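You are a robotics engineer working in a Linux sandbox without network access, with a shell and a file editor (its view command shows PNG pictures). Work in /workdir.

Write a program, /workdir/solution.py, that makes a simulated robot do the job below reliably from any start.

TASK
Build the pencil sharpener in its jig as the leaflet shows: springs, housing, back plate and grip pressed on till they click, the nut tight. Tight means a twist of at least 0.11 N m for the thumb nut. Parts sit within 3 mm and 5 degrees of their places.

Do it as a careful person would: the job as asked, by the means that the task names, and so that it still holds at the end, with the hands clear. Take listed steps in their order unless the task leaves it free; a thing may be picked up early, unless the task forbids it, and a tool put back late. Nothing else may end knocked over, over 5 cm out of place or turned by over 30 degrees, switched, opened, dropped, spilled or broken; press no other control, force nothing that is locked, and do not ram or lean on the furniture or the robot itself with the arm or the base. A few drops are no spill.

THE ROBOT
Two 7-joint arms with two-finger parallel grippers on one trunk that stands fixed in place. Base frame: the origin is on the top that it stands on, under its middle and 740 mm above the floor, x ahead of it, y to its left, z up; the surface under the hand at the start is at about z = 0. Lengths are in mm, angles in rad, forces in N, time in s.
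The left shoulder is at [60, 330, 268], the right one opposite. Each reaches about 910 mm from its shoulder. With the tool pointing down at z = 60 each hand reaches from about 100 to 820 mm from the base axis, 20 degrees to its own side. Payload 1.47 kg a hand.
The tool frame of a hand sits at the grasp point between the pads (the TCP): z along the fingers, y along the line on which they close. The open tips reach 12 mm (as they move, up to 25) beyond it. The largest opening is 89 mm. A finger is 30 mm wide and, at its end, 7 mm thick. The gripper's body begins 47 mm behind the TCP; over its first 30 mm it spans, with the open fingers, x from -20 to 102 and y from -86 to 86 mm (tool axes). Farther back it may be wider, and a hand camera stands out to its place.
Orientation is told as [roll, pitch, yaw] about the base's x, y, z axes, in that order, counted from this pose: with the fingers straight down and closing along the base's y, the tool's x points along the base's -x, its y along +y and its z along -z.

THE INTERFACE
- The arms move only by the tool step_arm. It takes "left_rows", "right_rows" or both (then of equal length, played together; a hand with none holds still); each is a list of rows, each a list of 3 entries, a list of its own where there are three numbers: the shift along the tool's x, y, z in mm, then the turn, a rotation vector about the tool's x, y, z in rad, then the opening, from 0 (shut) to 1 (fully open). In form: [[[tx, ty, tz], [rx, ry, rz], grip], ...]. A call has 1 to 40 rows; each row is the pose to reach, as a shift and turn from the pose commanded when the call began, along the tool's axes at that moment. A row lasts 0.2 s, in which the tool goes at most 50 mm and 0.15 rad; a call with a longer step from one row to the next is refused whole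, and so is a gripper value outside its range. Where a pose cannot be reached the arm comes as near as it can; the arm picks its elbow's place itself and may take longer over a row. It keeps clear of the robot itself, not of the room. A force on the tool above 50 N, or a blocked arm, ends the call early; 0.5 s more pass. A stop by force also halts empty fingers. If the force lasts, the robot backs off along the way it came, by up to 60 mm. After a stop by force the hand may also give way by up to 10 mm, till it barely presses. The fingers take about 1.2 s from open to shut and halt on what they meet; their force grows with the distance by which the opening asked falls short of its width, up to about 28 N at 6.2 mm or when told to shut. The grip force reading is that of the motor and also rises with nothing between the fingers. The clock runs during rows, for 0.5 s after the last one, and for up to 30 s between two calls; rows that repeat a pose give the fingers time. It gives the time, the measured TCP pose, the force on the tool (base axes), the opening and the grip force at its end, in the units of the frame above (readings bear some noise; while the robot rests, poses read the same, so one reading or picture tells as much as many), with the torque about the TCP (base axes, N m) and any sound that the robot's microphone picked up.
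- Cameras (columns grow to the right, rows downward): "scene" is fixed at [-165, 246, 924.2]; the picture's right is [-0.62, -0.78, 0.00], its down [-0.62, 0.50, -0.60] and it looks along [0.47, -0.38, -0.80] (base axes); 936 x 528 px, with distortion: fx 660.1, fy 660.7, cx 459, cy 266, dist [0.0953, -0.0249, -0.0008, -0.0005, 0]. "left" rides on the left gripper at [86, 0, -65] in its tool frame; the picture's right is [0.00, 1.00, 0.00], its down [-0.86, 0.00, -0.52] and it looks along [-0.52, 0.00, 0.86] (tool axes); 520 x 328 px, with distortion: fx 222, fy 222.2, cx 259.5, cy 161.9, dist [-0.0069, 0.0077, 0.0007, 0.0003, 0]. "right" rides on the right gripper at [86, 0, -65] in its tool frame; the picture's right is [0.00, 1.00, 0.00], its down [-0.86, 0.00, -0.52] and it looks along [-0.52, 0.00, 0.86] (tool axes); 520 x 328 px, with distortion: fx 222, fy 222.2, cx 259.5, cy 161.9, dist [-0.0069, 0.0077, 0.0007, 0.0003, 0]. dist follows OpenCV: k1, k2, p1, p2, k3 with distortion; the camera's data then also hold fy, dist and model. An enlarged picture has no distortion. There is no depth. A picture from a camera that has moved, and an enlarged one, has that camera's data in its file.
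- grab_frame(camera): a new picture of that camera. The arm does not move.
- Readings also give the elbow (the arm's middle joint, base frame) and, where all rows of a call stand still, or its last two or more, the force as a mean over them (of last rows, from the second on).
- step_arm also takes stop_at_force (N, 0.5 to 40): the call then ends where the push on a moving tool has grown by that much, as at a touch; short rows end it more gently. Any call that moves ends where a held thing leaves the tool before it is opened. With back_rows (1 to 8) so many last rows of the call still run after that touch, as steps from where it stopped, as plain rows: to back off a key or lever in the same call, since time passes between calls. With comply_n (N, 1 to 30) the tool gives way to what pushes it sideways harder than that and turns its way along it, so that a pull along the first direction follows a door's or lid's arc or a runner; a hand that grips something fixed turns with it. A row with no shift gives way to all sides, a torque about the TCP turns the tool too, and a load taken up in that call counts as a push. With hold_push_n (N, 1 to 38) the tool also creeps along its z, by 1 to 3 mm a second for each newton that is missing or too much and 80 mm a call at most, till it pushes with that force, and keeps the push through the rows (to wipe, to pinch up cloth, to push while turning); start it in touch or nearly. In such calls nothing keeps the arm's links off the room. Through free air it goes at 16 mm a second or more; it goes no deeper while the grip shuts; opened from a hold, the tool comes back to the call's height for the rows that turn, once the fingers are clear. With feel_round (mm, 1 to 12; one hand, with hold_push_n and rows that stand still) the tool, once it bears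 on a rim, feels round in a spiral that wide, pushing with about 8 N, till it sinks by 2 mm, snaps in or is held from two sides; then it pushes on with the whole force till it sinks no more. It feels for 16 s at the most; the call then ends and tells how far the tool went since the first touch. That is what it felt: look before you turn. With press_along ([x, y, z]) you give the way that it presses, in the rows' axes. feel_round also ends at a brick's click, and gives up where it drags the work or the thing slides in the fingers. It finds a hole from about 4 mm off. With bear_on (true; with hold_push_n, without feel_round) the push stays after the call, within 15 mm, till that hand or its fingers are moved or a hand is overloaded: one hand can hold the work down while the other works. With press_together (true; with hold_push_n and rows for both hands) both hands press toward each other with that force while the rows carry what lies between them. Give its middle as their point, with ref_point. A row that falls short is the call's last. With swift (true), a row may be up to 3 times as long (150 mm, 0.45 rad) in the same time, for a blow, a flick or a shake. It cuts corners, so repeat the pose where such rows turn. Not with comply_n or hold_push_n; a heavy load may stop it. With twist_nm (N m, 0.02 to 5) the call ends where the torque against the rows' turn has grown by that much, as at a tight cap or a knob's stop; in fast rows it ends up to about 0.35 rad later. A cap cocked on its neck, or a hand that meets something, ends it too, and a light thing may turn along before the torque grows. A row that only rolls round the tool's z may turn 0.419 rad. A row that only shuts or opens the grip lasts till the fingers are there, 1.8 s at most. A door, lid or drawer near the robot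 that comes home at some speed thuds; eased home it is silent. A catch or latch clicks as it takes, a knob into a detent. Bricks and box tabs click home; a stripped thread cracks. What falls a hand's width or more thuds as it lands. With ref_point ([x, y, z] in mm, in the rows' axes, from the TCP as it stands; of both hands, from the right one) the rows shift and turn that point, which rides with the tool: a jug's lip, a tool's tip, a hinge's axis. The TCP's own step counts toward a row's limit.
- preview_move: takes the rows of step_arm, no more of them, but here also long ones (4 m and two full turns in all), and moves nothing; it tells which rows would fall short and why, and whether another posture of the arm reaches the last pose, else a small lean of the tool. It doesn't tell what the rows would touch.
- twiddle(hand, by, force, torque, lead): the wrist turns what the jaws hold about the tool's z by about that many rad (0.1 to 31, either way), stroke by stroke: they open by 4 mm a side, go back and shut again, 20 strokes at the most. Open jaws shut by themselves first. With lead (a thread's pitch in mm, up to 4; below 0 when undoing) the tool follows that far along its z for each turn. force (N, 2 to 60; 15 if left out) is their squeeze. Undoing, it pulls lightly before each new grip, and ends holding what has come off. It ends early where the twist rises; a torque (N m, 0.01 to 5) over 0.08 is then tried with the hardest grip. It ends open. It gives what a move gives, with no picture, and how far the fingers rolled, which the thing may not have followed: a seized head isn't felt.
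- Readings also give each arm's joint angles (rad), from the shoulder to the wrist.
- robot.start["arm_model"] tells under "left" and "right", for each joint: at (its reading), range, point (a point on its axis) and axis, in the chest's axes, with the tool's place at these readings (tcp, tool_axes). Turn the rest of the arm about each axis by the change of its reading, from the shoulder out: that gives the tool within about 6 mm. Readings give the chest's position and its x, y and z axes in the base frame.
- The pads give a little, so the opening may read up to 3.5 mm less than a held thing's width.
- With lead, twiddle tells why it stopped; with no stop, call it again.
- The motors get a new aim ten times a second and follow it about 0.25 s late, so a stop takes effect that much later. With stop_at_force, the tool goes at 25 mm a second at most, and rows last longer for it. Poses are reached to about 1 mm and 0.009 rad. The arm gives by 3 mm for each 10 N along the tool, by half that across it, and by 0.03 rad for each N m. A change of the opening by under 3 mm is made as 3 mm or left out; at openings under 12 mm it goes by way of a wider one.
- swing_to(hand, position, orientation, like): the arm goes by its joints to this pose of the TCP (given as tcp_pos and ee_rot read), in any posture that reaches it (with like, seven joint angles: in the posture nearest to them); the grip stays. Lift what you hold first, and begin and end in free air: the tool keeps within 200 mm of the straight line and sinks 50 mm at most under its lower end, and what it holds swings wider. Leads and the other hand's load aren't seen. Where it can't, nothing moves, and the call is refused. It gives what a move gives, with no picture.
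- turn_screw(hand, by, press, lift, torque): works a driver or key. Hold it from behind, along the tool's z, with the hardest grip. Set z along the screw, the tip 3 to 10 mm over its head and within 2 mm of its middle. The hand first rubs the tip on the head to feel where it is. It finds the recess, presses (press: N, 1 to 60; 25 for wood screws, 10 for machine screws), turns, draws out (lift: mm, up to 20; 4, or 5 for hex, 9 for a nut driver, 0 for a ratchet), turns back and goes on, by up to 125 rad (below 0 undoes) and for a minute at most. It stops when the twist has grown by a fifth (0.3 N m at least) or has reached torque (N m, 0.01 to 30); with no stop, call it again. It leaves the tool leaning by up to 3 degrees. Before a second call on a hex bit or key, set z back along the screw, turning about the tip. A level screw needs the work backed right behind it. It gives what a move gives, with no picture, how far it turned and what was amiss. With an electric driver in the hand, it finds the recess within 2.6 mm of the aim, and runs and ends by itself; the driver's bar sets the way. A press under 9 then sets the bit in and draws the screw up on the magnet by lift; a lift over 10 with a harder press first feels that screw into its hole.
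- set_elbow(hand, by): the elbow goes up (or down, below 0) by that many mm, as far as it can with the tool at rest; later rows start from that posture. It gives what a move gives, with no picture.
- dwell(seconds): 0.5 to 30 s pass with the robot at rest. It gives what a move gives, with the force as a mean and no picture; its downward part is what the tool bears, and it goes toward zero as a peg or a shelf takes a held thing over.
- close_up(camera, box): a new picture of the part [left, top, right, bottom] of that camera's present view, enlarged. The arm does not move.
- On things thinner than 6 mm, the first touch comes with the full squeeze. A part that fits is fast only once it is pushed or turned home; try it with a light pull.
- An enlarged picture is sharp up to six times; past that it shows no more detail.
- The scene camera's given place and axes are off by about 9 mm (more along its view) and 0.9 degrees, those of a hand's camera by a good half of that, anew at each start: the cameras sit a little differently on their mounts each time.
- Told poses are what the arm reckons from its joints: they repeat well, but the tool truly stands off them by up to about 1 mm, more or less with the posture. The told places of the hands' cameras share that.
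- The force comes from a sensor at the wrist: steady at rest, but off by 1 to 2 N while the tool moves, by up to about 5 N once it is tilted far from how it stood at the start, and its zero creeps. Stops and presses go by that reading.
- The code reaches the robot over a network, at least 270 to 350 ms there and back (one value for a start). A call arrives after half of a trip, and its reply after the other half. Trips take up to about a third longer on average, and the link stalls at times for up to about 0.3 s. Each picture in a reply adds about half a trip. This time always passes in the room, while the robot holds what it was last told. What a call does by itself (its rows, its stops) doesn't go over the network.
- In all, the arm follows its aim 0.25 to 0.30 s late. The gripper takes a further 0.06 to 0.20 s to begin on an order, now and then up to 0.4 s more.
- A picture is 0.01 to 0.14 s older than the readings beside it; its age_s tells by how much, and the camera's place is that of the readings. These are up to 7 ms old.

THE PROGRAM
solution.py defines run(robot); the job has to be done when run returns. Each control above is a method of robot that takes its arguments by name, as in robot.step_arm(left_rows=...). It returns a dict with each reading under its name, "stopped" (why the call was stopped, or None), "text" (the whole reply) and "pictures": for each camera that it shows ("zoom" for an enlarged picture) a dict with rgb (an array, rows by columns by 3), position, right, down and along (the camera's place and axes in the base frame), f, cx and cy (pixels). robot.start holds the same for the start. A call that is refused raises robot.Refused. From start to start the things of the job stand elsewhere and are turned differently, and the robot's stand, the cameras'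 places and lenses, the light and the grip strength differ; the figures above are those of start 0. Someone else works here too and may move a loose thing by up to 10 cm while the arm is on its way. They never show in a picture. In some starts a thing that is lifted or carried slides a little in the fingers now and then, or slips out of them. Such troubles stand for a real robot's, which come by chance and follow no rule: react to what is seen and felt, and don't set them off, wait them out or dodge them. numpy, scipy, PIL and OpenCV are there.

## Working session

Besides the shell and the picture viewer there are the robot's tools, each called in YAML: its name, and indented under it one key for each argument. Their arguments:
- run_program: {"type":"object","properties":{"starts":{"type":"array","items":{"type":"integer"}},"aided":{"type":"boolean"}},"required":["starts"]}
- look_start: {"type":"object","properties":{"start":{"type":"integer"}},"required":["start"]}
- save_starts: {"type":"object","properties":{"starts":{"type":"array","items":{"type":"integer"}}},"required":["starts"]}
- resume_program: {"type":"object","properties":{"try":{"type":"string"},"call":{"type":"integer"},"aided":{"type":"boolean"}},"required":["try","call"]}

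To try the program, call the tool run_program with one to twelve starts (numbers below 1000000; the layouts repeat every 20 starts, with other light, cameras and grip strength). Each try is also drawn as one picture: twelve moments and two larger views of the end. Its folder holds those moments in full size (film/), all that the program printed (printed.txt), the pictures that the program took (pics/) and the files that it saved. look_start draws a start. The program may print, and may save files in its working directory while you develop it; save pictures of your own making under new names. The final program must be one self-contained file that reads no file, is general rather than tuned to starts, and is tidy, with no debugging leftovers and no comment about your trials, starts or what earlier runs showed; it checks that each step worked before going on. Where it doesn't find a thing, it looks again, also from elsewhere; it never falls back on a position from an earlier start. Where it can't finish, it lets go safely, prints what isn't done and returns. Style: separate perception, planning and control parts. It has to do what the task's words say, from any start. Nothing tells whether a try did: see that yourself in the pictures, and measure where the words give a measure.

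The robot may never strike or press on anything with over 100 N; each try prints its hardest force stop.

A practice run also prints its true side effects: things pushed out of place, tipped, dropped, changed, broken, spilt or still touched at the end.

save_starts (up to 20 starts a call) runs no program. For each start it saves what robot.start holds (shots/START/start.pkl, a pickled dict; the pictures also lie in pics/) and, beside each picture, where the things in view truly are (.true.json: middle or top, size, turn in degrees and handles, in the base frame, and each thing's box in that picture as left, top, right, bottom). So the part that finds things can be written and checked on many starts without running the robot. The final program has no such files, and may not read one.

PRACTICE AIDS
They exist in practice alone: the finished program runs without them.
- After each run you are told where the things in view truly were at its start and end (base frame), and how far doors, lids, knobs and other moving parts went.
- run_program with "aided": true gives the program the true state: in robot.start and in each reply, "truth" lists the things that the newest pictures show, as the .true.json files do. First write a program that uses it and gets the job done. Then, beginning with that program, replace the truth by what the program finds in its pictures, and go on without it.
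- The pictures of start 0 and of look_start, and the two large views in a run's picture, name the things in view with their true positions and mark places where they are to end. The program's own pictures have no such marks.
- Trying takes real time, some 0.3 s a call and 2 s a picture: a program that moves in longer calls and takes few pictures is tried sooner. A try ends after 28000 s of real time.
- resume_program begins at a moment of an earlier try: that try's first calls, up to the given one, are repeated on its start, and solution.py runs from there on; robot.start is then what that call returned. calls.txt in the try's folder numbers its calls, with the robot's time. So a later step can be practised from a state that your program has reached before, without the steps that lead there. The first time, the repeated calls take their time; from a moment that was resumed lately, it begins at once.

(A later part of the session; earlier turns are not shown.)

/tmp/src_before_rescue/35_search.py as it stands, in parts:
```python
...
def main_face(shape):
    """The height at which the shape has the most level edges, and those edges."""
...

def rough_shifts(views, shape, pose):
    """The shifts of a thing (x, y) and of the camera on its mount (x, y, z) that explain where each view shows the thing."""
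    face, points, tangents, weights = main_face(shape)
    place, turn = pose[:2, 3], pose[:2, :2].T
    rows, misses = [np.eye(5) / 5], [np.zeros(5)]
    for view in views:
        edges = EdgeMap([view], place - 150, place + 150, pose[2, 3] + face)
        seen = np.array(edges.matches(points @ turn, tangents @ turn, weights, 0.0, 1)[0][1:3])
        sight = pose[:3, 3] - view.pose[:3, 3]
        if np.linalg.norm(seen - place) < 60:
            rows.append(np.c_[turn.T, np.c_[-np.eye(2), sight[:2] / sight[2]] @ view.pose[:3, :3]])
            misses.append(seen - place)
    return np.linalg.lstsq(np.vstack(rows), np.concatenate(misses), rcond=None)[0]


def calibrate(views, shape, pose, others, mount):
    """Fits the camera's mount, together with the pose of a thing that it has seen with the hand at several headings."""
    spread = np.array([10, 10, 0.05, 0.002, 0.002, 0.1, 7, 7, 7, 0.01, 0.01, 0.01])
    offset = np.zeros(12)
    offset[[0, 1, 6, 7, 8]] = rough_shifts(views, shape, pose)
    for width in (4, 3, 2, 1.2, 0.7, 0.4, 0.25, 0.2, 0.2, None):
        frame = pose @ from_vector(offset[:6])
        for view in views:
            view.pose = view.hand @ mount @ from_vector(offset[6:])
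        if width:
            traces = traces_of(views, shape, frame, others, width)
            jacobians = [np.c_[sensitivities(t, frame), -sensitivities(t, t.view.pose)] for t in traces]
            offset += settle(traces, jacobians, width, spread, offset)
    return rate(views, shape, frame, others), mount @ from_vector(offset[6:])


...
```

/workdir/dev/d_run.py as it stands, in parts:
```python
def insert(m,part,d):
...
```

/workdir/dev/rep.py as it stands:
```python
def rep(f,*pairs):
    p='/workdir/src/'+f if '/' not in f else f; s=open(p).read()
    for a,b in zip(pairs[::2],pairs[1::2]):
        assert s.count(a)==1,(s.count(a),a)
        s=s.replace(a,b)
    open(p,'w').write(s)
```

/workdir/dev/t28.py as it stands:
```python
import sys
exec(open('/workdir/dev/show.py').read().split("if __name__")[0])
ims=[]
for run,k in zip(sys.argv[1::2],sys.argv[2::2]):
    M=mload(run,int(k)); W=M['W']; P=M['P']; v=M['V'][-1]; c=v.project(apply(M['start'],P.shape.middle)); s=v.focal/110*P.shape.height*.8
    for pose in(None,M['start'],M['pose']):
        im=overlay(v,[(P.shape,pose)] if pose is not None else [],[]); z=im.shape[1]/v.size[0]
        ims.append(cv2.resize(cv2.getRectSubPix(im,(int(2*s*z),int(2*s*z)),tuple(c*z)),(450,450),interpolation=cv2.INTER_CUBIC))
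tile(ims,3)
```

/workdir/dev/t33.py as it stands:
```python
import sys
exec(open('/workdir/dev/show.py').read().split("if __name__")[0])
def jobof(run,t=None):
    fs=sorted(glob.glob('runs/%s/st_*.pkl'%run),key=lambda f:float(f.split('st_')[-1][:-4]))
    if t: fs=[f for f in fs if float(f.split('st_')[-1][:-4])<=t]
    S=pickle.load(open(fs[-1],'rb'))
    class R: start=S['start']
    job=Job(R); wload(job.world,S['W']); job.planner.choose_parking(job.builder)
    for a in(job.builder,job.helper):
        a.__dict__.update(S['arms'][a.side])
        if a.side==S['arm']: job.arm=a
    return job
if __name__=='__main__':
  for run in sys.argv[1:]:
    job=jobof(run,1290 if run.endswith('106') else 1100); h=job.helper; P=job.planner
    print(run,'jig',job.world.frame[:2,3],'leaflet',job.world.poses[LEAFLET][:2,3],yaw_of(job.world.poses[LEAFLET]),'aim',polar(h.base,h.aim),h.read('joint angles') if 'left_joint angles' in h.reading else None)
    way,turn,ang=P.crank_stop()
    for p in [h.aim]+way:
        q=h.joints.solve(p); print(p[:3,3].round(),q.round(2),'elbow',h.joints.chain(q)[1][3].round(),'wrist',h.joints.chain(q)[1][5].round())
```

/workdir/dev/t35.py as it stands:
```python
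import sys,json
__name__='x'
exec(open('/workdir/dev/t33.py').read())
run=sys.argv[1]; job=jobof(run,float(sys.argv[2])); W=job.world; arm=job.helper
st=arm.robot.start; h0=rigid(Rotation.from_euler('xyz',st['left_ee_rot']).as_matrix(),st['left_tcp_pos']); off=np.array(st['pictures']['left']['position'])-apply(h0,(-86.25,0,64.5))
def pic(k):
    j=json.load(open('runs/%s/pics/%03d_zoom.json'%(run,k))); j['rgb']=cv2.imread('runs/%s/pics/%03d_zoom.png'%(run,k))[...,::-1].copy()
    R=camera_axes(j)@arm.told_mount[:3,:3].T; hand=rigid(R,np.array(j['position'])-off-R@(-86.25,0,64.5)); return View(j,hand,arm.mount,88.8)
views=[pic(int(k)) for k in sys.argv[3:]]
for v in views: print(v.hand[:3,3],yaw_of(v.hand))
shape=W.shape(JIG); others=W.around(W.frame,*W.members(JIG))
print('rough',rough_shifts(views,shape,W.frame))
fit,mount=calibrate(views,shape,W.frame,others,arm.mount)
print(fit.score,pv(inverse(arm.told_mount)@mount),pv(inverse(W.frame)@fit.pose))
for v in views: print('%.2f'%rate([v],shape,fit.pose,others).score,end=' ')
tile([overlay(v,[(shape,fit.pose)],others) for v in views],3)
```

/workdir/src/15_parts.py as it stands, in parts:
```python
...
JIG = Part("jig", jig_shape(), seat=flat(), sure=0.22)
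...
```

View /workdir/pics/o.png

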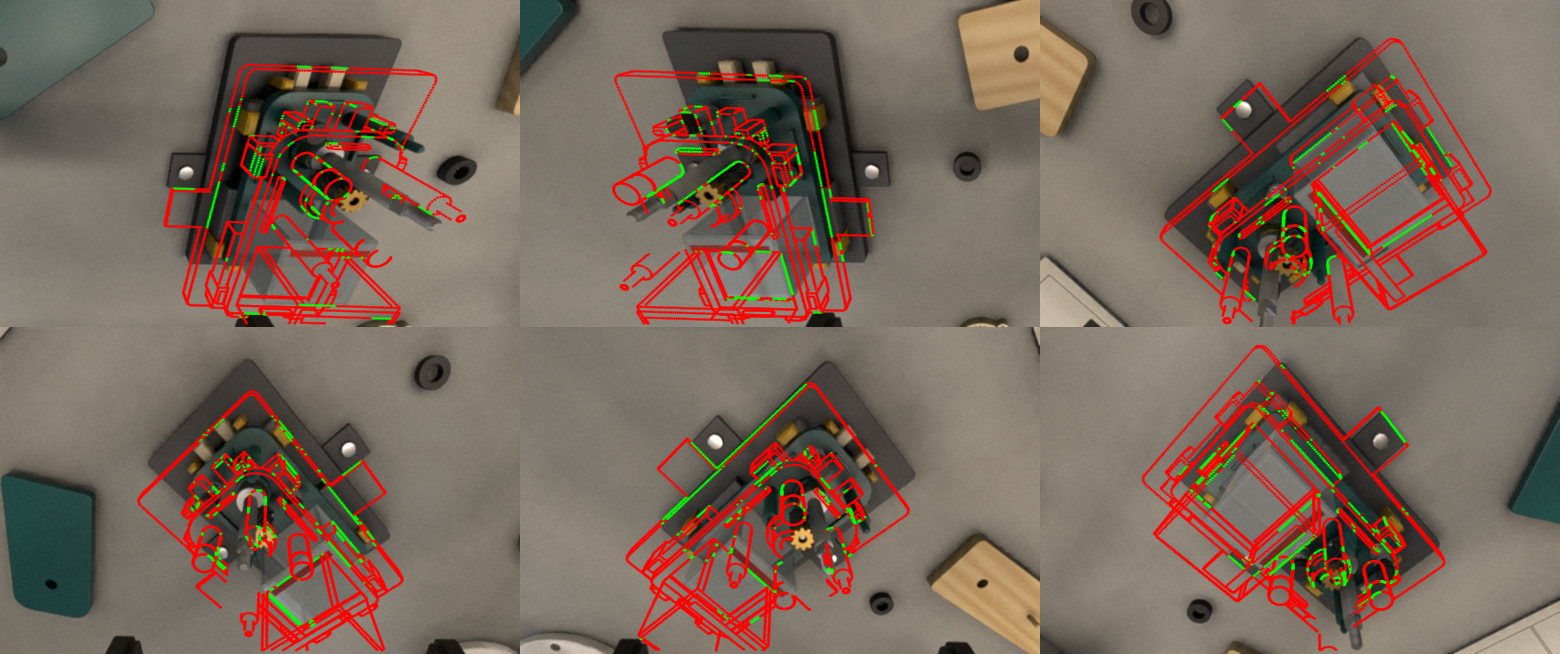

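```bash
cd /workdir; python - <<'E'
import sys; sys.path.insert(0,'dev')
from rep import rep
rep('35_search.py','''def rough_shifts(views, shape, pose):
    """The shifts of a thing (x, y) and of the camera on its mount (x, y, z) that explain where each view shows the thing."""
    face, points, tangents, weights = main_face(shape)
''','''def rough_shifts(views, pose):
    """The shifts of the jig (x, y) and of the camera on its mount (x, y, z) that explain where each view shows the jig's plate."""
    face, points, tangents, weights = main_face(JIG.shape)
''','''    """Fits the camera's mount, together with the pose of a thing that it has seen with the hand at several headings."""''',
'''    """Fits the camera's mount, together with the pose of the jig, which it has seen with the hand at several headings."""''',
'''rough_shifts(views, shape, pose)
''','''rough_shifts(views, pose)
''')
E
sed -i 's/rough_shifts(views,shape,W.frame)/rough_shifts(views,W.frame)/' dev/t35.py; python dev/t35.py 044_start103 630 462 465 469 472 475 478 2>&1 | cut -c1-200 | tail -4
```

```text
[251.722 144.447 169.062] -1.5612457416600005
rough [  1.153  -1.252  -4.925   0.201 -13.6  ]
0.5236304683288264 [-5.84 -0.96 -10.22 | -0.001 0.003 -0.009] [0.78 -0.07 0.00 | 0.001 0.004 0.000]
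0.56 0.56 0.51 0.49 0.52 0.50 
```

View /workdir/pics/o.png

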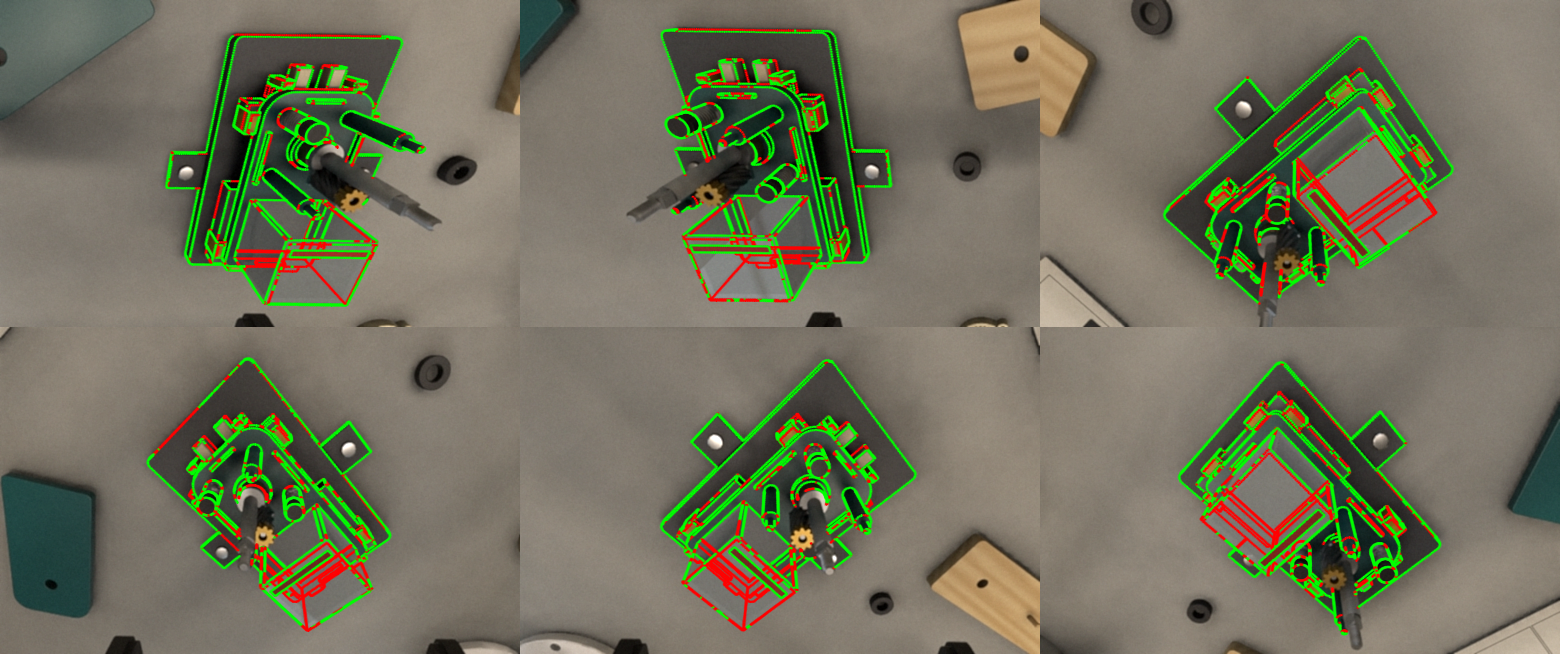

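```bash
cd /workdir; sec(){ awk -v a="== $2 call" -v b="== saved after $2" 'index($0,a)==1{p=1} p{print} index($0,b)==1{p=0}' runs/$1/log.txt | sed 's/; the commanded pose is now the measured one//' | cut -c1-190; }; declare -f sec > dev/sec.sh; sec 044_start112 "fit the bush" | grep -v touch | head -60; echo; sec 044_start101 "fit the thumb nut" | grep -v "touch" | head -70
```

```text
== fit the bush call 246 t 392.8 real 533 cpu 48 pics 69
   approach right FETCH [142.63   1.25  67.73   0.     0.3 ] w16 aside12 lean0.3 c0.9 t406.6
  051 locate bush 0.77 [-0.3 0.9 -0.1|-0.000 -0.000 0.000] True truth[ 0.2 -0.5 -0.2] yaw -123.0 tilt 0
  052 locate bush 0.78 [-0.2 -0.4 -0.1|0.000 -0.000 0.000] True truth[ 0.4 -0.1 -0.2] yaw -123.0 tilt 0
  053 locate_held bush 0.85 (firm 0.85 loose 0.87) [0.6 -0.4 -0.4|0.001 0.024 -0.001]  truth[ 0.3 -0.1 -0.1] yaw -124.0 tilt 0
  054 locate_held bush 0.83 (firm 0.83 loose 0.85) [0.6 -0.4 -0.4|0.001 0.024 -0.001]  truth[ 0.9  0.2 -0.2] yaw -124.0 tilt 0
   grasp w 15.2 now 15.2 F[-0.1 -0.2 -0.3]
  055 locate_held bush 0.84 (firm 0.84 loose 0.87) [0.6 -0.4 -0.4|0.001 0.024 -0.001]  truth[ 0.8  0.2 -0.2] yaw -124.0 tilt 0
   set_down [315.74   0.94  65.8   -0.47   0.32]
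   approach right fit [312.45   0.97  64.11  -1.08  -0.  ] w16 aside12.7 lean0.0 c0.3 t444.8
  056 locate bush 0.80 [0.1 -0.3 -0.0|-0.000 0.000 0.000] True truth[-0.1 -0.4 -0.3] yaw -172.0 tilt 0
  057 locate bush 0.82 [0.6 0.1 -0.0|0.000 0.000 0.000] True truth[-0.6 -0.8 -0.2] yaw -172.0 tilt 0
  058 locate_held bush 0.77 (firm 0.77 loose 0.79) [-1.8 -0.5 -0.5|0.003 -0.008 -0.001]  truth[-0.4 -0.5 -0.2] yaw -163.0 tilt 1
  059 locate_held bush 0.74 (firm 0.74 loose 0.80) [-1.7 -0.5 -0.5|0.003 -0.009 -0.001]  truth[-0.3 -0.  -0.5] yaw -163.0 tilt 1
   grasp w 14.8 now 14.8 F[-0.4  0.1 -0.2]
  060 locate_held bush 0.69 (firm 0.69 loose 0.73) [-1.7 -0.5 -0.5|0.003 -0.007 -0.001]  truth[ 0.5 -0.7 -0.2] yaw -112.0 tilt 1
  061 locate_held bush 0.70 (firm 0.70 loose 0.71) [-1.8 -0.5 -0.5|0.002 -0.007 -0.001]  truth[ 0.2 -0.5 -0.5] yaw -112.0 tilt 1
  062 locate_jig jig 0.54 [-0.4 -0.8 -0.1|0.000 0.000 0.003]  
  063 locate_fitted front plate 0.69 [0.1 -0.1 0.0|-0.000 -0.000 -0.004] seat [-0.1 0.3 0.1|-0.000 -0.000 -0.003]  truth[-0.1  0.3 -0.2] yaw -90.0 tilt 0
   line_up 48 [-0.4 0.6 0.6|0.003 -0.005 -0.005]
   feel_down [0.5 0.1 7.7|0.002 0.005 0.002] F[-0.2  0.   0. ] w14.8
  064 locate_held bush 0.78 (firm 0.78 loose 0.78) [-1.9 -0.5 -0.4|0.002 -0.008 -0.001]  truth[ 0.2 -0.4  0.2] yaw -112.0 tilt 0
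  065 locate_jig jig 0.55 [-0.4 0.3 -0.2|0.000 -0.000 0.003]  
  066 locate_fitted front plate 0.68 [-0.0 -0.2 -0.0|0.000 -0.000 -0.002] seat [-0.1 0.1 0.1|-0.000 -0.000 -0.005]  truth[0.4 0.1 0. ] yaw -90.0 tilt 0
   line_up 8 [-0.0 -0.2 -0.9|0.002 0.003 -0.003]
!! Setback in 'fit the bush': the bush catches on something. call 351
  067 locate_held bush 0.71 (firm 0.71 loose 0.74) [-1.7 -0.5 -0.4|0.003 -0.008 -0.001]  truth[ 0.8 -0.4 -0.3] yaw -112.0 tilt 1
  068 locate_held bush 0.70 (firm 0.70 loose 0.70) [-1.8 -0.5 -0.5|0.003 -0.009 -0.001]  truth[ 0.7 -0.2  0.5] yaw -112.0 tilt 1
  069 locate_jig jig 0.55 [-0.5 -0.1 -0.3|0.000 -0.000 -0.001]  
  070 locate_fitted front plate 0.68 [-0.0 -0.1 0.0|-0.000 -0.000 -0.001] seat [-0.1 0.1 0.1|-0.000 -0.000 -0.006]  truth[0.9 0.3 0.3] yaw -90.0 tilt 0
   line_up 48 [-0.6 0.2 -0.1|-0.002 0.006 0.000]
   feel_down [1.2 -0.2 8.3|0.002 -0.002 0.000] F[-0.4  0.4  0.1] w14.8
  071 locate_held bush 0.77 (firm 0.77 loose 0.78) [-1.7 -0.5 -0.5|0.002 -0.009 -0.001]  truth[ 0.6 -0.   0.1] yaw -112.0 tilt 0
  072 locate_jig jig 0.55 [0.3 0.4 0.2|0.000 -0.000 -0.001]  
  073 locate_fitted front plate 0.67 [-0.1 -0.1 -0.0|-0.000 -0.000 0.001] seat [-0.2 -0.1 0.1|-0.000 -0.000 -0.005]  truth[0.6 0.  0.1] yaw -90.0 tilt 0
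   line_up 8 [-0.4 -0.1 -0.0|-0.005 -0.002 -0.005]
!! Setback in 'fit the bush': the bush catches on something. call 425
  074 locate_held bush 0.71 (firm 0.71 loose 0.74) [-1.6 -0.5 -0.4|0.003 -0.008 -0.001]  truth[ 0.6 -0.7 -0.2] yaw -112.0 tilt 0
   set_down [316.53   0.89  68.2   -1.67  -0.  ]
   approach right fit [316.02   0.89  64.11  -1.61  -0.  ] w16 aside12.7 lean0.0 c0.4 t695.2
  075 locate bush 0.82 [0.0 -0.1 -0.0|-0.000 0.000 -0.000] True truth[ 0.   0.4 -0.2] yaw 158.0 tilt 0
  076 locate bush 0.81 [0.1 0.4 -0.0|-0.000 0.000 0.000] True truth[-0.4  0.5 -0.2] yaw 158.0 tilt 0
  077 locate_held bush 0.80 (firm 0.80 loose 0.82) [-0.5 -0.5 -0.0|0.000 -0.010 -0.004]  truth[-0.4 -0.4 -0.1] yaw 162.0 tilt 0
  078 locate_held bush 0.74 (firm 0.74 loose 0.77) [-0.5 -0.5 -0.0|0.000 -0.013 -0.004]  truth[-0.3  0.2  0. ] yaw 162.0 tilt 0
   grasp w 14.8 now 14.8 F[-0.3  0.1 -0.4]
  079 locate_held bush 0.79 (firm 0.70 loose 0.79) SLID [1.7 -0.4 -1.9|0.000 0.035 -0.004]  truth[ 1.2 -0.1  1.2] yaw -111.0 tilt 0
  080 locate_held bush 0.66 (firm 0.51 loose 0.66) SLID [2.2 -0.4 -2.5|-0.000 0.046 -0.004]  truth[ 1.3 -0.   1.6] yaw -111.0 tilt 0
  081 locate_held bush 0.75 (firm 0.75 loose 0.75) [2.1 -0.4 -2.4|-0.001 0.042 -0.004]  truth[0.9 0.1 1.1] yaw -111.0 tilt 3
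  082 locate_jig jig 0.58 [0.2 0.0 0.1|0.000 -0.000 -0.000]  
  083 locate_fitted front plate 0.70 [-0.0 -0.1 -0.0|-0.000 -0.000 0.001] seat [-0.2 -0.1 0.0|-0.000 -0.000 -0.005]  truth[0.5 0.1 0.1] yaw -90.0 tilt 0
   line_up 48 [0.0 -0.1 0.0|-0.001 0.002 0.000]
   feel_down [0.6 0.3 7.7|-0.001 0.002 0.000] F[-0.2 -0.1  0.1] w14.8
  084 locate_held bush 0.72 (firm 0.72 loose 0.75) [2.1 -0.4 -2.4|-0.000 0.039 -0.004]  truth[0.5 0.6 1.4] yaw -111.0 tilt 3
  085 locate_jig jig 0.56 [0.3 0.1 -0.0|0.000 -0.000 -0.002]  
  086 locate_fitted front plate 0.66 [0.1 -0.1 -0.0|-0.000 -0.000 0.004] seat [-0.1 -0.2 0.0|-0.000 -0.000 -0.001]  truth[0.1 0.1 0.1] yaw -90.0 tilt 0
   line_up 8 [-0.0 0.1 -0.1|-0.000 -0.001 -0.002]
   feel_down [0.3 -0.6 1.4|-0.002 0.004 -0.002] F[-0.3  0.3 -0.1] w14.8
  087 locate_fitted bush 0.83 [0.5 0.2 -0.0|-0.000 0.000 -0.000] seat [-0.2 0.4 -0.0|-0.000 0.000 -0.002]  truth[ 1.2 -0.5  0.3] yaw -113.0 tilt 0
  088 seated bush 0.83 [0.5 0.2 -0.0|-0.000 0.000 -0.000] seat [-0.2 0.4 -0.0|-0.000 0.000 -0.002] True truth[ 1.2 -0.5  0.3] yaw -113.0 tilt 0
== saved after fit the bush call 499

== fit the thumb nut call 565 t 907.1 real 1211 cpu 93 pics 164
   approach right FETCH [150.52  -0.59  65.39   0.     0.15] w24 aside8 lean0.15 c0.4 t921.2
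  166 locate thumb nut 0.78 [-2.7 -2.0 -0.0|-0.000 -0.000 -0.000] True truth[-0.   0.   0.1] yaw -99.0 tilt 0
  167 locate thumb nut 0.77 [-0.7 0.1 0.0|-0.000 -0.000 -0.000] True truth[ 0.7 -0.1  0.1] yaw -99.0 tilt 0
  168 locate_held thumb nut 0.79 (firm 0.79 loose 0.79) [0.4 0.2 -0.8|0.002 0.006 -0.001]  truth[0.8 0.1 0.1] yaw -100.0 tilt 0
   # 578 step_arm stopped in row 1 (right hand): the held thing left the tool  [180.7, -414.6, 52.2] t 929.6
!! Setback in 'fit the thumb nut': the part slipped out of the fingers. call 578
   seek thumb nut 0.81 [ 181.63 -416.22]
   seek_fallen 169 thumb nut 0.81 at [ 181.73 -416.26   -0.15] tilt 0.02 views 6 truth[0.4 0.2 0.7] yaw -115.0 tilt 0
   approach right FETCH [149.6   -0.62  64.83  -0.     0.13] w24 aside8 lean0.15 c0.5 t975.4
  170 locate thumb nut 0.79 [0.6 0.4 0.0|-0.000 0.000 -0.000] True truth[ 0.6 -0.4  0.6] yaw -115.0 tilt 0
  171 locate thumb nut 0.77 [-0.7 0.3 0.1|0.000 -0.000 -0.000] True truth[1.  0.3 0.6] yaw -115.0 tilt 0
  172 locate_held thumb nut 0.76 (firm 0.76 loose 0.77) [-0.1 0.3 -0.4|0.002 -0.006 0.001]  truth[ 1.1 -0.7  0.4] yaw -115.0 tilt 0
  173 locate_held thumb nut 0.76 (firm 0.76 loose 0.76) [-0.1 0.3 -0.4|0.002 -0.005 0.001]  truth[0.7 0.4 0.6] yaw -115.0 tilt 0
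   grasp w 23.5 now 23.5 F[-0.7  0.5 -0.4]
  174 locate_held thumb nut 0.76 (firm 0.76 loose 0.76) [-0.1 0.3 -0.4|0.002 -0.005 0.001]  truth[0.7 0.4 0.6] yaw -115.0 tilt 0
   set_down [238.09  -0.53  62.6   -0.08   0.15]
   approach right fit [241.87  -0.54  63.27   0.    -0.  ] w24 aside0.0 lean0.0 c0.0 t1010.2
  175 locate thumb nut 0.77 [1.1 0.3 -0.0|-0.000 -0.000 0.000] True truth[ 0.4 -0.2  0.1] yaw -113.0 tilt 0
  176 locate thumb nut 0.78 [-0.1 0.0 -0.0|-0.000 -0.000 0.000] True truth[ 0.5 -0.2  0.1] yaw -113.0 tilt 0
  177 locate_held thumb nut 0.79 (firm 0.79 loose 0.79) [0.4 0.3 0.2|0.001 0.006 0.003]  truth[ 0.1 -0.3  0.2] yaw -113.0 tilt 0
   # 629 step_arm stopped in row 1 (right hand): the held thing left the tool  [267.9, -455.5, 58.7] t 1017.9
!! Setback in 'fit the thumb nut': the part slipped out of the fingers. call 629
   seek thumb nut 0.58 [ 250.31 -476.9 ]
   seek_fallen 178 thumb nut 0.73 at [ 250.   -476.68   12.05] tilt 3.13 views 6 truth[-0.  -0.4  1.5] yaw 25.0 tilt 180
   approach right FETCH [260.18  -0.99  62.59   1.97  -1.1 ] w24 aside-16 lean-1.1 c0.5 t1066.8
  179 locate thumb nut 0.64 [1.1 -0.4 0.0|0.000 0.000 0.004] True truth[-1.1 -0.6  1.5] yaw 25.0 tilt 180
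  180 locate thumb nut 0.52 [-0.4 0.3 -0.0|-0.000 -0.000 -0.001] True truth[-0.7 -0.4  1.5] yaw 25.0 tilt 180
  181 locate_held thumb nut 0.46 (firm 0.46 loose 0.56) [-0.3 0.7 0.2|0.002 -0.002 -0.002]  truth[-0.9  0.6  0.5] yaw 30.0 tilt 179
  182 locate_held thumb nut 0.47 (firm 0.47 loose 0.57) [-0.3 0.6 0.1|0.002 -0.001 -0.002]  truth[-0.7  0.4 -0.2] yaw 30.0 tilt 179
   grasp w 22.4 now 22.4 F[-0.5  0.1 -0.5]
  183 locate_held thumb nut 0.48 (firm 0.48 loose 0.57) [-0.4 0.6 0.1|0.002 -0.001 -0.002]  truth[-0.7  0.4 -0.2] yaw 30.0 tilt 179
   set_down [245.26  -0.46  64.4    1.43   0.48]
   approach right FETCH [262.49  -0.97  74.88   1.95  -1.1 ] w24 aside-16 lean-1.1 c0.4 t1112.9
  184 locate thumb nut 0.73 [-1.0 -0.6 1.0|-0.013 0.024 -0.000] True truth[-0.9  0.3 -1.3] yaw -33.0 tilt 90
  185 locate thumb nut 0.80 [-0.1 -0.1 -0.3|0.002 -0.005 0.000] True truth[-0.9 -0.1 -1.3] yaw -33.0 tilt 90
  186 locate_held thumb nut 0.80 (firm 0.80 loose 0.82) [0.1 0.3 -0.2|0.004 0.004 -0.003]  truth[-0.1  0.1 -1.3] yaw -33.0 tilt 90
  187 locate_held thumb nut 0.80 (firm 0.80 loose 0.82) [0.1 0.3 -0.2|0.004 0.003 -0.003]  truth[-0.3  0.9 -1.3] yaw -33.0 tilt 90
   grasp w 22.1 now 22.1 F[-0.4 -0.1 -0.6]
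  188 locate_held thumb nut 0.79 (firm 0.79 loose 0.81) [0.1 0.3 -0.2|0.004 0.004 -0.003]  truth[-0.3  0.9 -1.3] yaw -33.0 tilt 90
   set_down [244.22  -0.49  64.3    1.49   0.48]
   approach right fit [243.77  -0.55  63.27   0.    -0.  ] w24 aside0.0 lean0.0 c0.0 t1153.0
  189 locate thumb nut 0.77 [0.4 -1.6 -0.0|0.000 -0.000 -0.000] True truth[0.1 0.2 0.1] yaw -100.0 tilt 0
  190 locate thumb nut 0.78 [-0.5 -0.1 -0.0|0.000 -0.000 0.000] True truth[ 0.4 -0.2  0.1] yaw -100.0 tilt 0
  191 locate_held thumb nut 0.80 (firm 0.80 loose 0.80) [0.3 0.2 -0.2|0.006 0.006 0.001]  truth[ 0.9 -0.5  0.2] yaw -99.0 tilt 0
  192 locate_held thumb nut 0.78 (firm 0.78 loose 0.78) [0.3 0.2 -0.2|0.006 0.007 0.001]  truth[ 0.7 -0.1 -0.4] yaw -99.0 tilt 0
   grasp w 22.1 now 22.1 F[-0.7  0.1 -0.5]
  193 locate_held thumb nut 0.80 (firm 0.71 loose 0.80) SLID [0.6 0.2 -3.0|0.005 0.011 0.001]  truth[ 0.7 -0.5  0.3] yaw -67.0 tilt 0
  194 locate_held thumb nut 0.85 (firm 0.71 loose 0.85) SLID [1.0 0.2 -3.5|0.005 0.012 0.001]  truth[ 1.  -0.6  0.7] yaw -67.0 tilt 0
  195 locate_held thumb nut 0.83 (firm 0.83 loose 0.83) [0.9 0.2 -3.5|0.005 0.010 0.001]  truth[ 1.7 -0.4  0.7] yaw -67.0 tilt 0
!! Setback in 'fit the thumb nut': the thumb nut has slid in the fingers. call 712
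  196 locate_held thumb nut 0.79 (firm 0.79 loose 0.80) [1.0 0.2 -3.4|0.005 0.009 0.001]  truth[ 1.1 -0.   0.2] yaw -67.0 tilt 0
   set_down [298.47   0.45  67.6   -1.23  -0.  ]
   approach right fit [298.44   0.45  63.27  -1.57  -0.  ] w24 aside0.0 lean0.0 c0.4 t1202.8
  197 locate thumb nut 0.77 [1.1 0.2 -0.0|-0.000 -0.000 0.000] True truth[ 0.5 -0.9  0.1] yaw -112.0 tilt 0
  198 locate thumb nut 0.77 [0.3 -0.4 -0.0|-0.000 -0.000 0.000] True truth[ 0.6 -0.4  0.2] yaw -112.0 tilt 0
  199 locate_held thumb nut 0.76 (firm 0.76 loose 0.77) [0.2 0.3 -0.4|0.001 0.010 -0.002]  truth[ 0.1 -1.1  0.2] yaw -112.0 tilt 1
  200 locate_held thumb nut 0.75 (firm 0.75 loose 0.75) [0.2 0.4 -0.4|0.001 0.008 -0.002]  truth[ 0.6 -1.  -0.6] yaw -112.0 tilt 1
   grasp w 24.1 now 24.1 F[-0.1  0.4 -0.8]
  201 locate_held thumb nut 0.77 (firm 0.77 loose 0.77) [0.2 0.3 -0.4|0.001 0.010 -0.002]  truth[ 0.4  0.1 -0.1] yaw -48.0 tilt 1
  202 locate_held thumb nut 0.78 (firm 0.78 loose 0.79) [0.3 0.3 -0.6|0.001 0.014 -0.002]  truth[ 0.5 -0.1  0.2] yaw -48.0 tilt 1
  203 locate_jig jig 0.68 [0.2 -0.0 0.7|0.000 -0.000 0.001]  
  204 locate_fitted spindle 0.71 [-0.1 0.1 0.0|0.001 0.013 0.075] seat [-0.8 -0.4 0.0|-0.002 0.018 0.052]  truth[ 0.1  0.6 -0.9] yaw 179.0 tilt 1
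   line_up 15 [-1.0 -0.3 0.8|0.002 -0.002 0.001]
   feel_down [0.7 0.1 3.8|0.002 0.000 0.001] F[-0.5 -0.2  0.3] w24.1
  205 seated thumb nut 0.78 [0.6 0.3 -0.2|-0.002 -0.016 0.000] seat [-0.8 0.3 4.8|-0.002 -0.016 0.001] True truth[-0.4  0.3 -1.2] yaw -48.0 tilt 0
== saved after fit the thumb nut call 751
```

```bash
cd /workdir; . dev/sec.sh; sec 044_start112 "fit the bush" | grep touch | awk '{printf "%s %s %s | ", $5,$6,$7}'; python dev/t28.py 044_start112 79 044_start112 80 043_start16 95
```

```text
[246.3, -75.2, 30.8] | [235.8, -180.4, 69.5] | [236.2, -180.5, 69.3] | [235.6, -180.7, 69.5] | [236.0, -180.7, 69.4] | [235.8, -181.5, 69.7] | [236.7, -180.2, 69.7] | [235.0, -181.1, 69.5] | [235.4, -180.1, 69.5] | [236.9, -181.8, 69.9] | [237.3, -180.2, 69.8] | [234.5, -181.1, 69.8] | [234.9, -178.8, 69.6] | [237.0, -182.6, 69.6] | [235.5, -180.4, 69.7] | [236.3, -180.7, 69.5] | [235.0, -180.6, 69.5] | [235.3, -180.1, 69.7] | [236.4, -180.9, 69.6] | [236.1, -179.9, 69.5] | [235.1, -180.9, 69.4] | [235.0, -180.2, 69.4] | [235.3, -181.2, 69.6] | [236.2, -179.7, 69.7] | [234.5, -180.9, 69.6] | [234.5, -179.3, 69.8] | [236.2, -181.8, 69.6] | [258.7, -83.6, 33.2] | [238.7, -177.7, 69.9] | [239.2, -177.6, 70.0] | [237.6, -178.0, 69.8] | [238.7, -177.1, 69.2] | [238.5, -178.3, 70.0] | [238.9, -177.5, 70.0] | [238.2, -178.5, 69.8] | 
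```

View /workdir/pics/o.png

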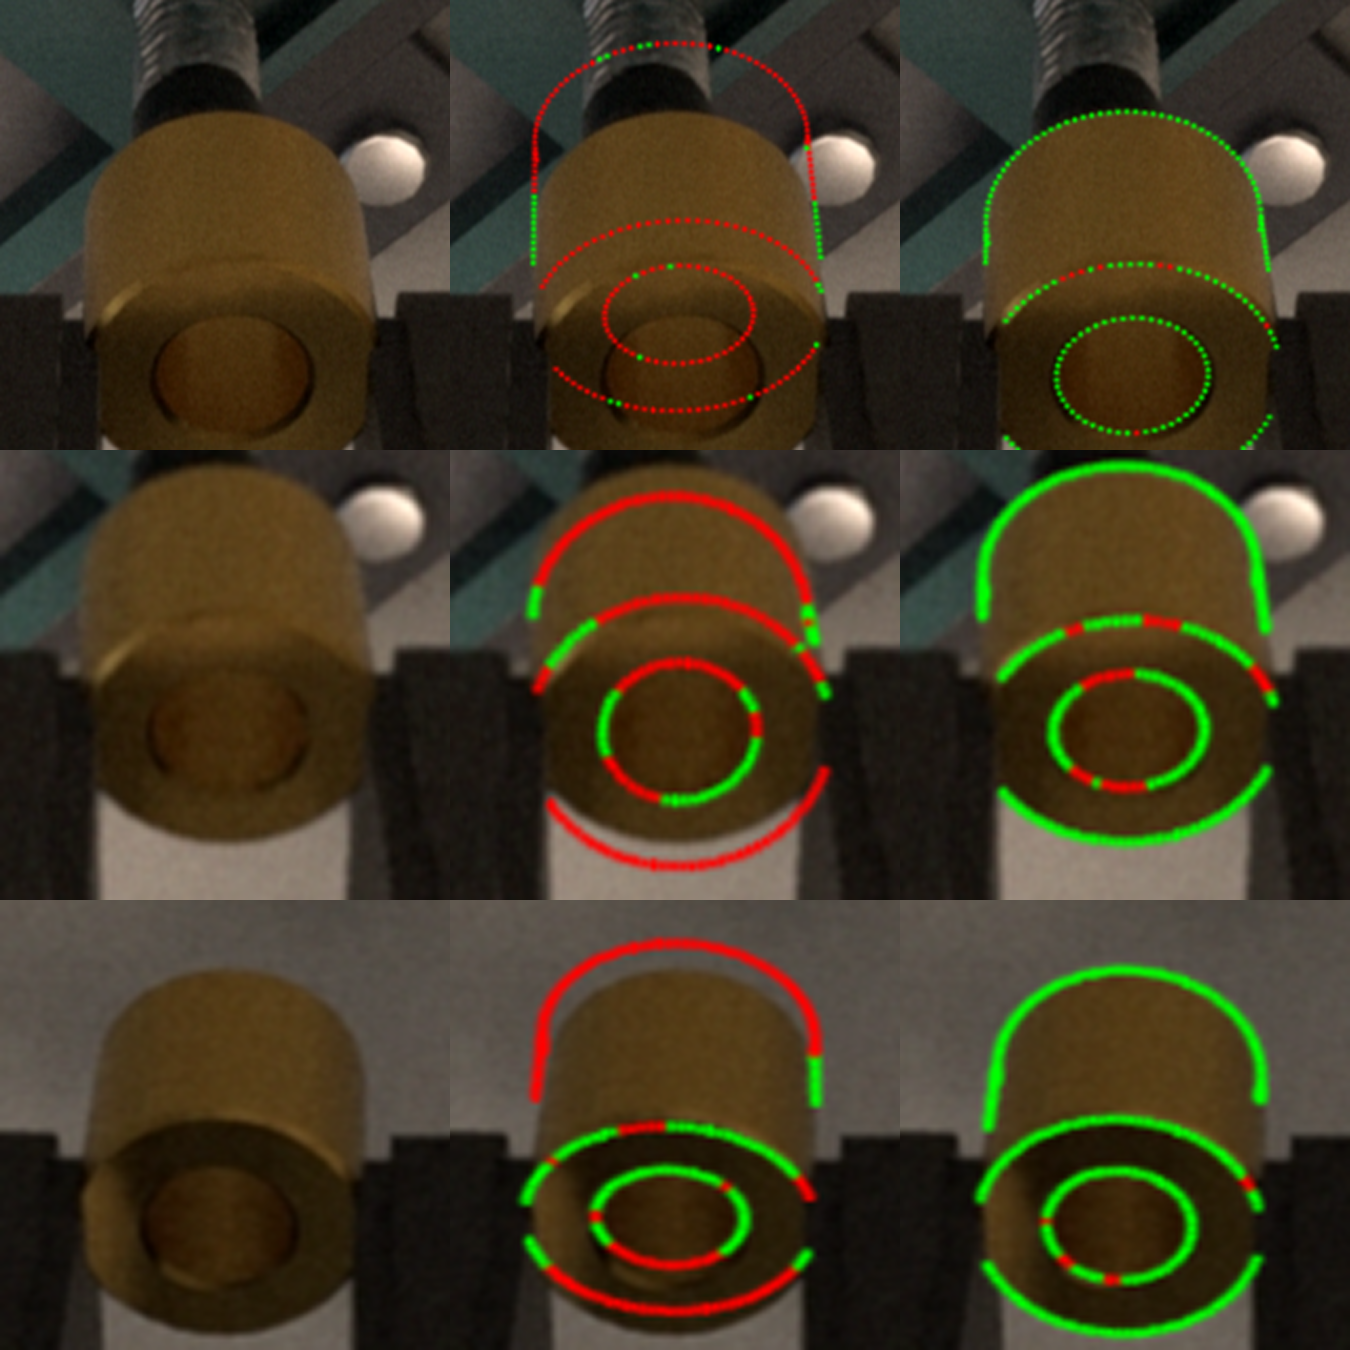

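```bash
cd /workdir; . dev/sec.sh; for r in $(ls runs | grep "^04[2-4]"); do echo "$r: $(sec $r 'fit the bush' | awk '/line_up 8/{p=1} /seated/{p=0} p&&/touch/{printf "%s ", $7} p&&/feel_down/{print $2,$3,$4}' | cut -c1-150 | tr '\n' ';') held $(sec $r 'fit the bush' | grep locate_held | tail -1 | sed 's/.*) //' | cut -c1-80)"; done; sec 044_start112 "fit the bush" | sed -n '26,31p'
```

```text
042_start12:  held 
042_start14: [0.4 0.0 1.1|-0.002; held [-0.6 0.2 -0.2|-0.000 -0.003 -0.000]  truth[-0.7 -0.1  0.4] yaw -147.0 tilt 0
042_start3:  held 
042_start7: [-0.1 0.1 1.7|-0.002; held [-0.5 0.0 0.2|-0.001 -0.011 -0.003]  truth[-0.3  0.2  0.2] yaw -91.0 tilt 0
042_start8: [0.4 -0.2 2.0|-0.004; held [-0.2 0.1 0.2|-0.001 -0.007 -0.000]  truth[-0.5 -0.3  0. ] yaw -68.0 tilt 1
042_start9: [-0.1 -0.2 1.8|-0.002; held [-0.2 0.2 0.2|-0.001 -0.008 -0.003]  truth[ 0.5 -0.5 -0.1] yaw -5.0 tilt 180
043_start0: [0.5 -0.1 1.1|-0.003; held [-0.4 0.2 -0.3|0.000 -0.002 -0.002]  truth[-0.6  0.4 -0.1] yaw -68.0 tilt 1
043_start10:  held 
043_start11: 69.6] 69.7] 69.7] 69.7] [0.6 0.6 1.7|0.003; held [0.1 0.6 -0.6|-0.002 -0.011 -0.001]  truth[-0.9  1.  -0. ] yaw -98.0 tilt 0
043_start16: 71.7] 71.2] 72.4] 72.8] 75.4] 77.7] 69.0] 68.3] [0.3 -0.9 2.8|0.002; held [2.8 0.1 -1.9|0.000 0.031 0.004]  truth[0.8 1.8 1.6] yaw -31.0 tilt 2
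043_start18: 68.8] 69.3] 69.4] [-0.1 -0.4 2.0|-0.002; held [-0.0 -0.2 0.0|0.003 -0.003 -0.002]  truth[-0.1  0.1  0.3] yaw 112.0 tilt 1
043_start4: [-0.1 -0.2 1.3|0.003; held [-0.3 0.0 0.0|-0.000 -0.003 -0.004]  truth[-0.4 -0.6 -0.5] yaw -54.0 tilt 0
044_start101: 69.5] 69.2] [0.3 -0.8 1.1|0.007; held [0.1 0.3 0.0|-0.001 -0.011 0.003]  truth[0.6 0.3 0.4] yaw -127.0 tilt 0
044_start102: 69.2] 69.4] [0.3 -0.3 1.7|0.002; held [-0.1 -0.1 -0.1|0.008 -0.006 -0.000]  truth[ 0.5  0.7 -0.3] yaw -68.0 tilt 0
044_start103: [0.0 0.2 1.0|0.002; held [-0.6 -0.1 0.3|0.001 -0.008 0.003]  truth[ 0.4 -0.  -0.6] yaw -157.0 tilt 0
044_start106: [0.4 -0.3 1.4|0.004; held [-0.2 0.1 -0.1|0.001 -0.007 -0.000]  truth[ 0.9  1.  -0.3] yaw -146.0 tilt 1
044_start112: 69.5] 69.3] 69.5] 69.4] 69.7] 69.7] 69.5] 69.5] 69.9] 69.8] 69.8] 69.6] 69.6] [1.2 -0.2 8.3|0.002;69.7] 69.5] 69.5] 69.7] 69.6] 69.5] 69.4] 69.4] 69.6] 69.7] 69.6] 69.8] 69.6] 33.2] [0.6 0.3 7.7|-0.001;69.9] 70.0] 69.8] 69.2] 70.0] 70.0] 69.8] [0.3 -0.6 1.4|-0.002; held [2.1 -0.4 -2.4|-0.000 0.039 -0.004]  truth[0.5 0.6 1.4] yaw -111.0 tilt 3
044_start113: [0.3 0.1 2.1|0.004; held [-0.3 -0.0 -0.1|0.001 -0.008 -0.003]  truth[ 0.3 -0.1 -0.2] yaw -101.0 tilt 0
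   line_up 8 [-0.0 -0.2 -0.9|0.002 0.003 -0.003]
   # 301 step_arm touch  [235.8, -180.4, 69.5] t 480.8
   # 304 step_arm touch  [236.2, -180.5, 69.3] t 485.9
   # 309 step_arm touch  [235.6, -180.7, 69.5] t 493.3
   # 314 step_arm touch  [236.0, -180.7, 69.4] t 501.0
   # 318 step_arm touch  [235.8, -181.5, 69.7] t 507.7
```

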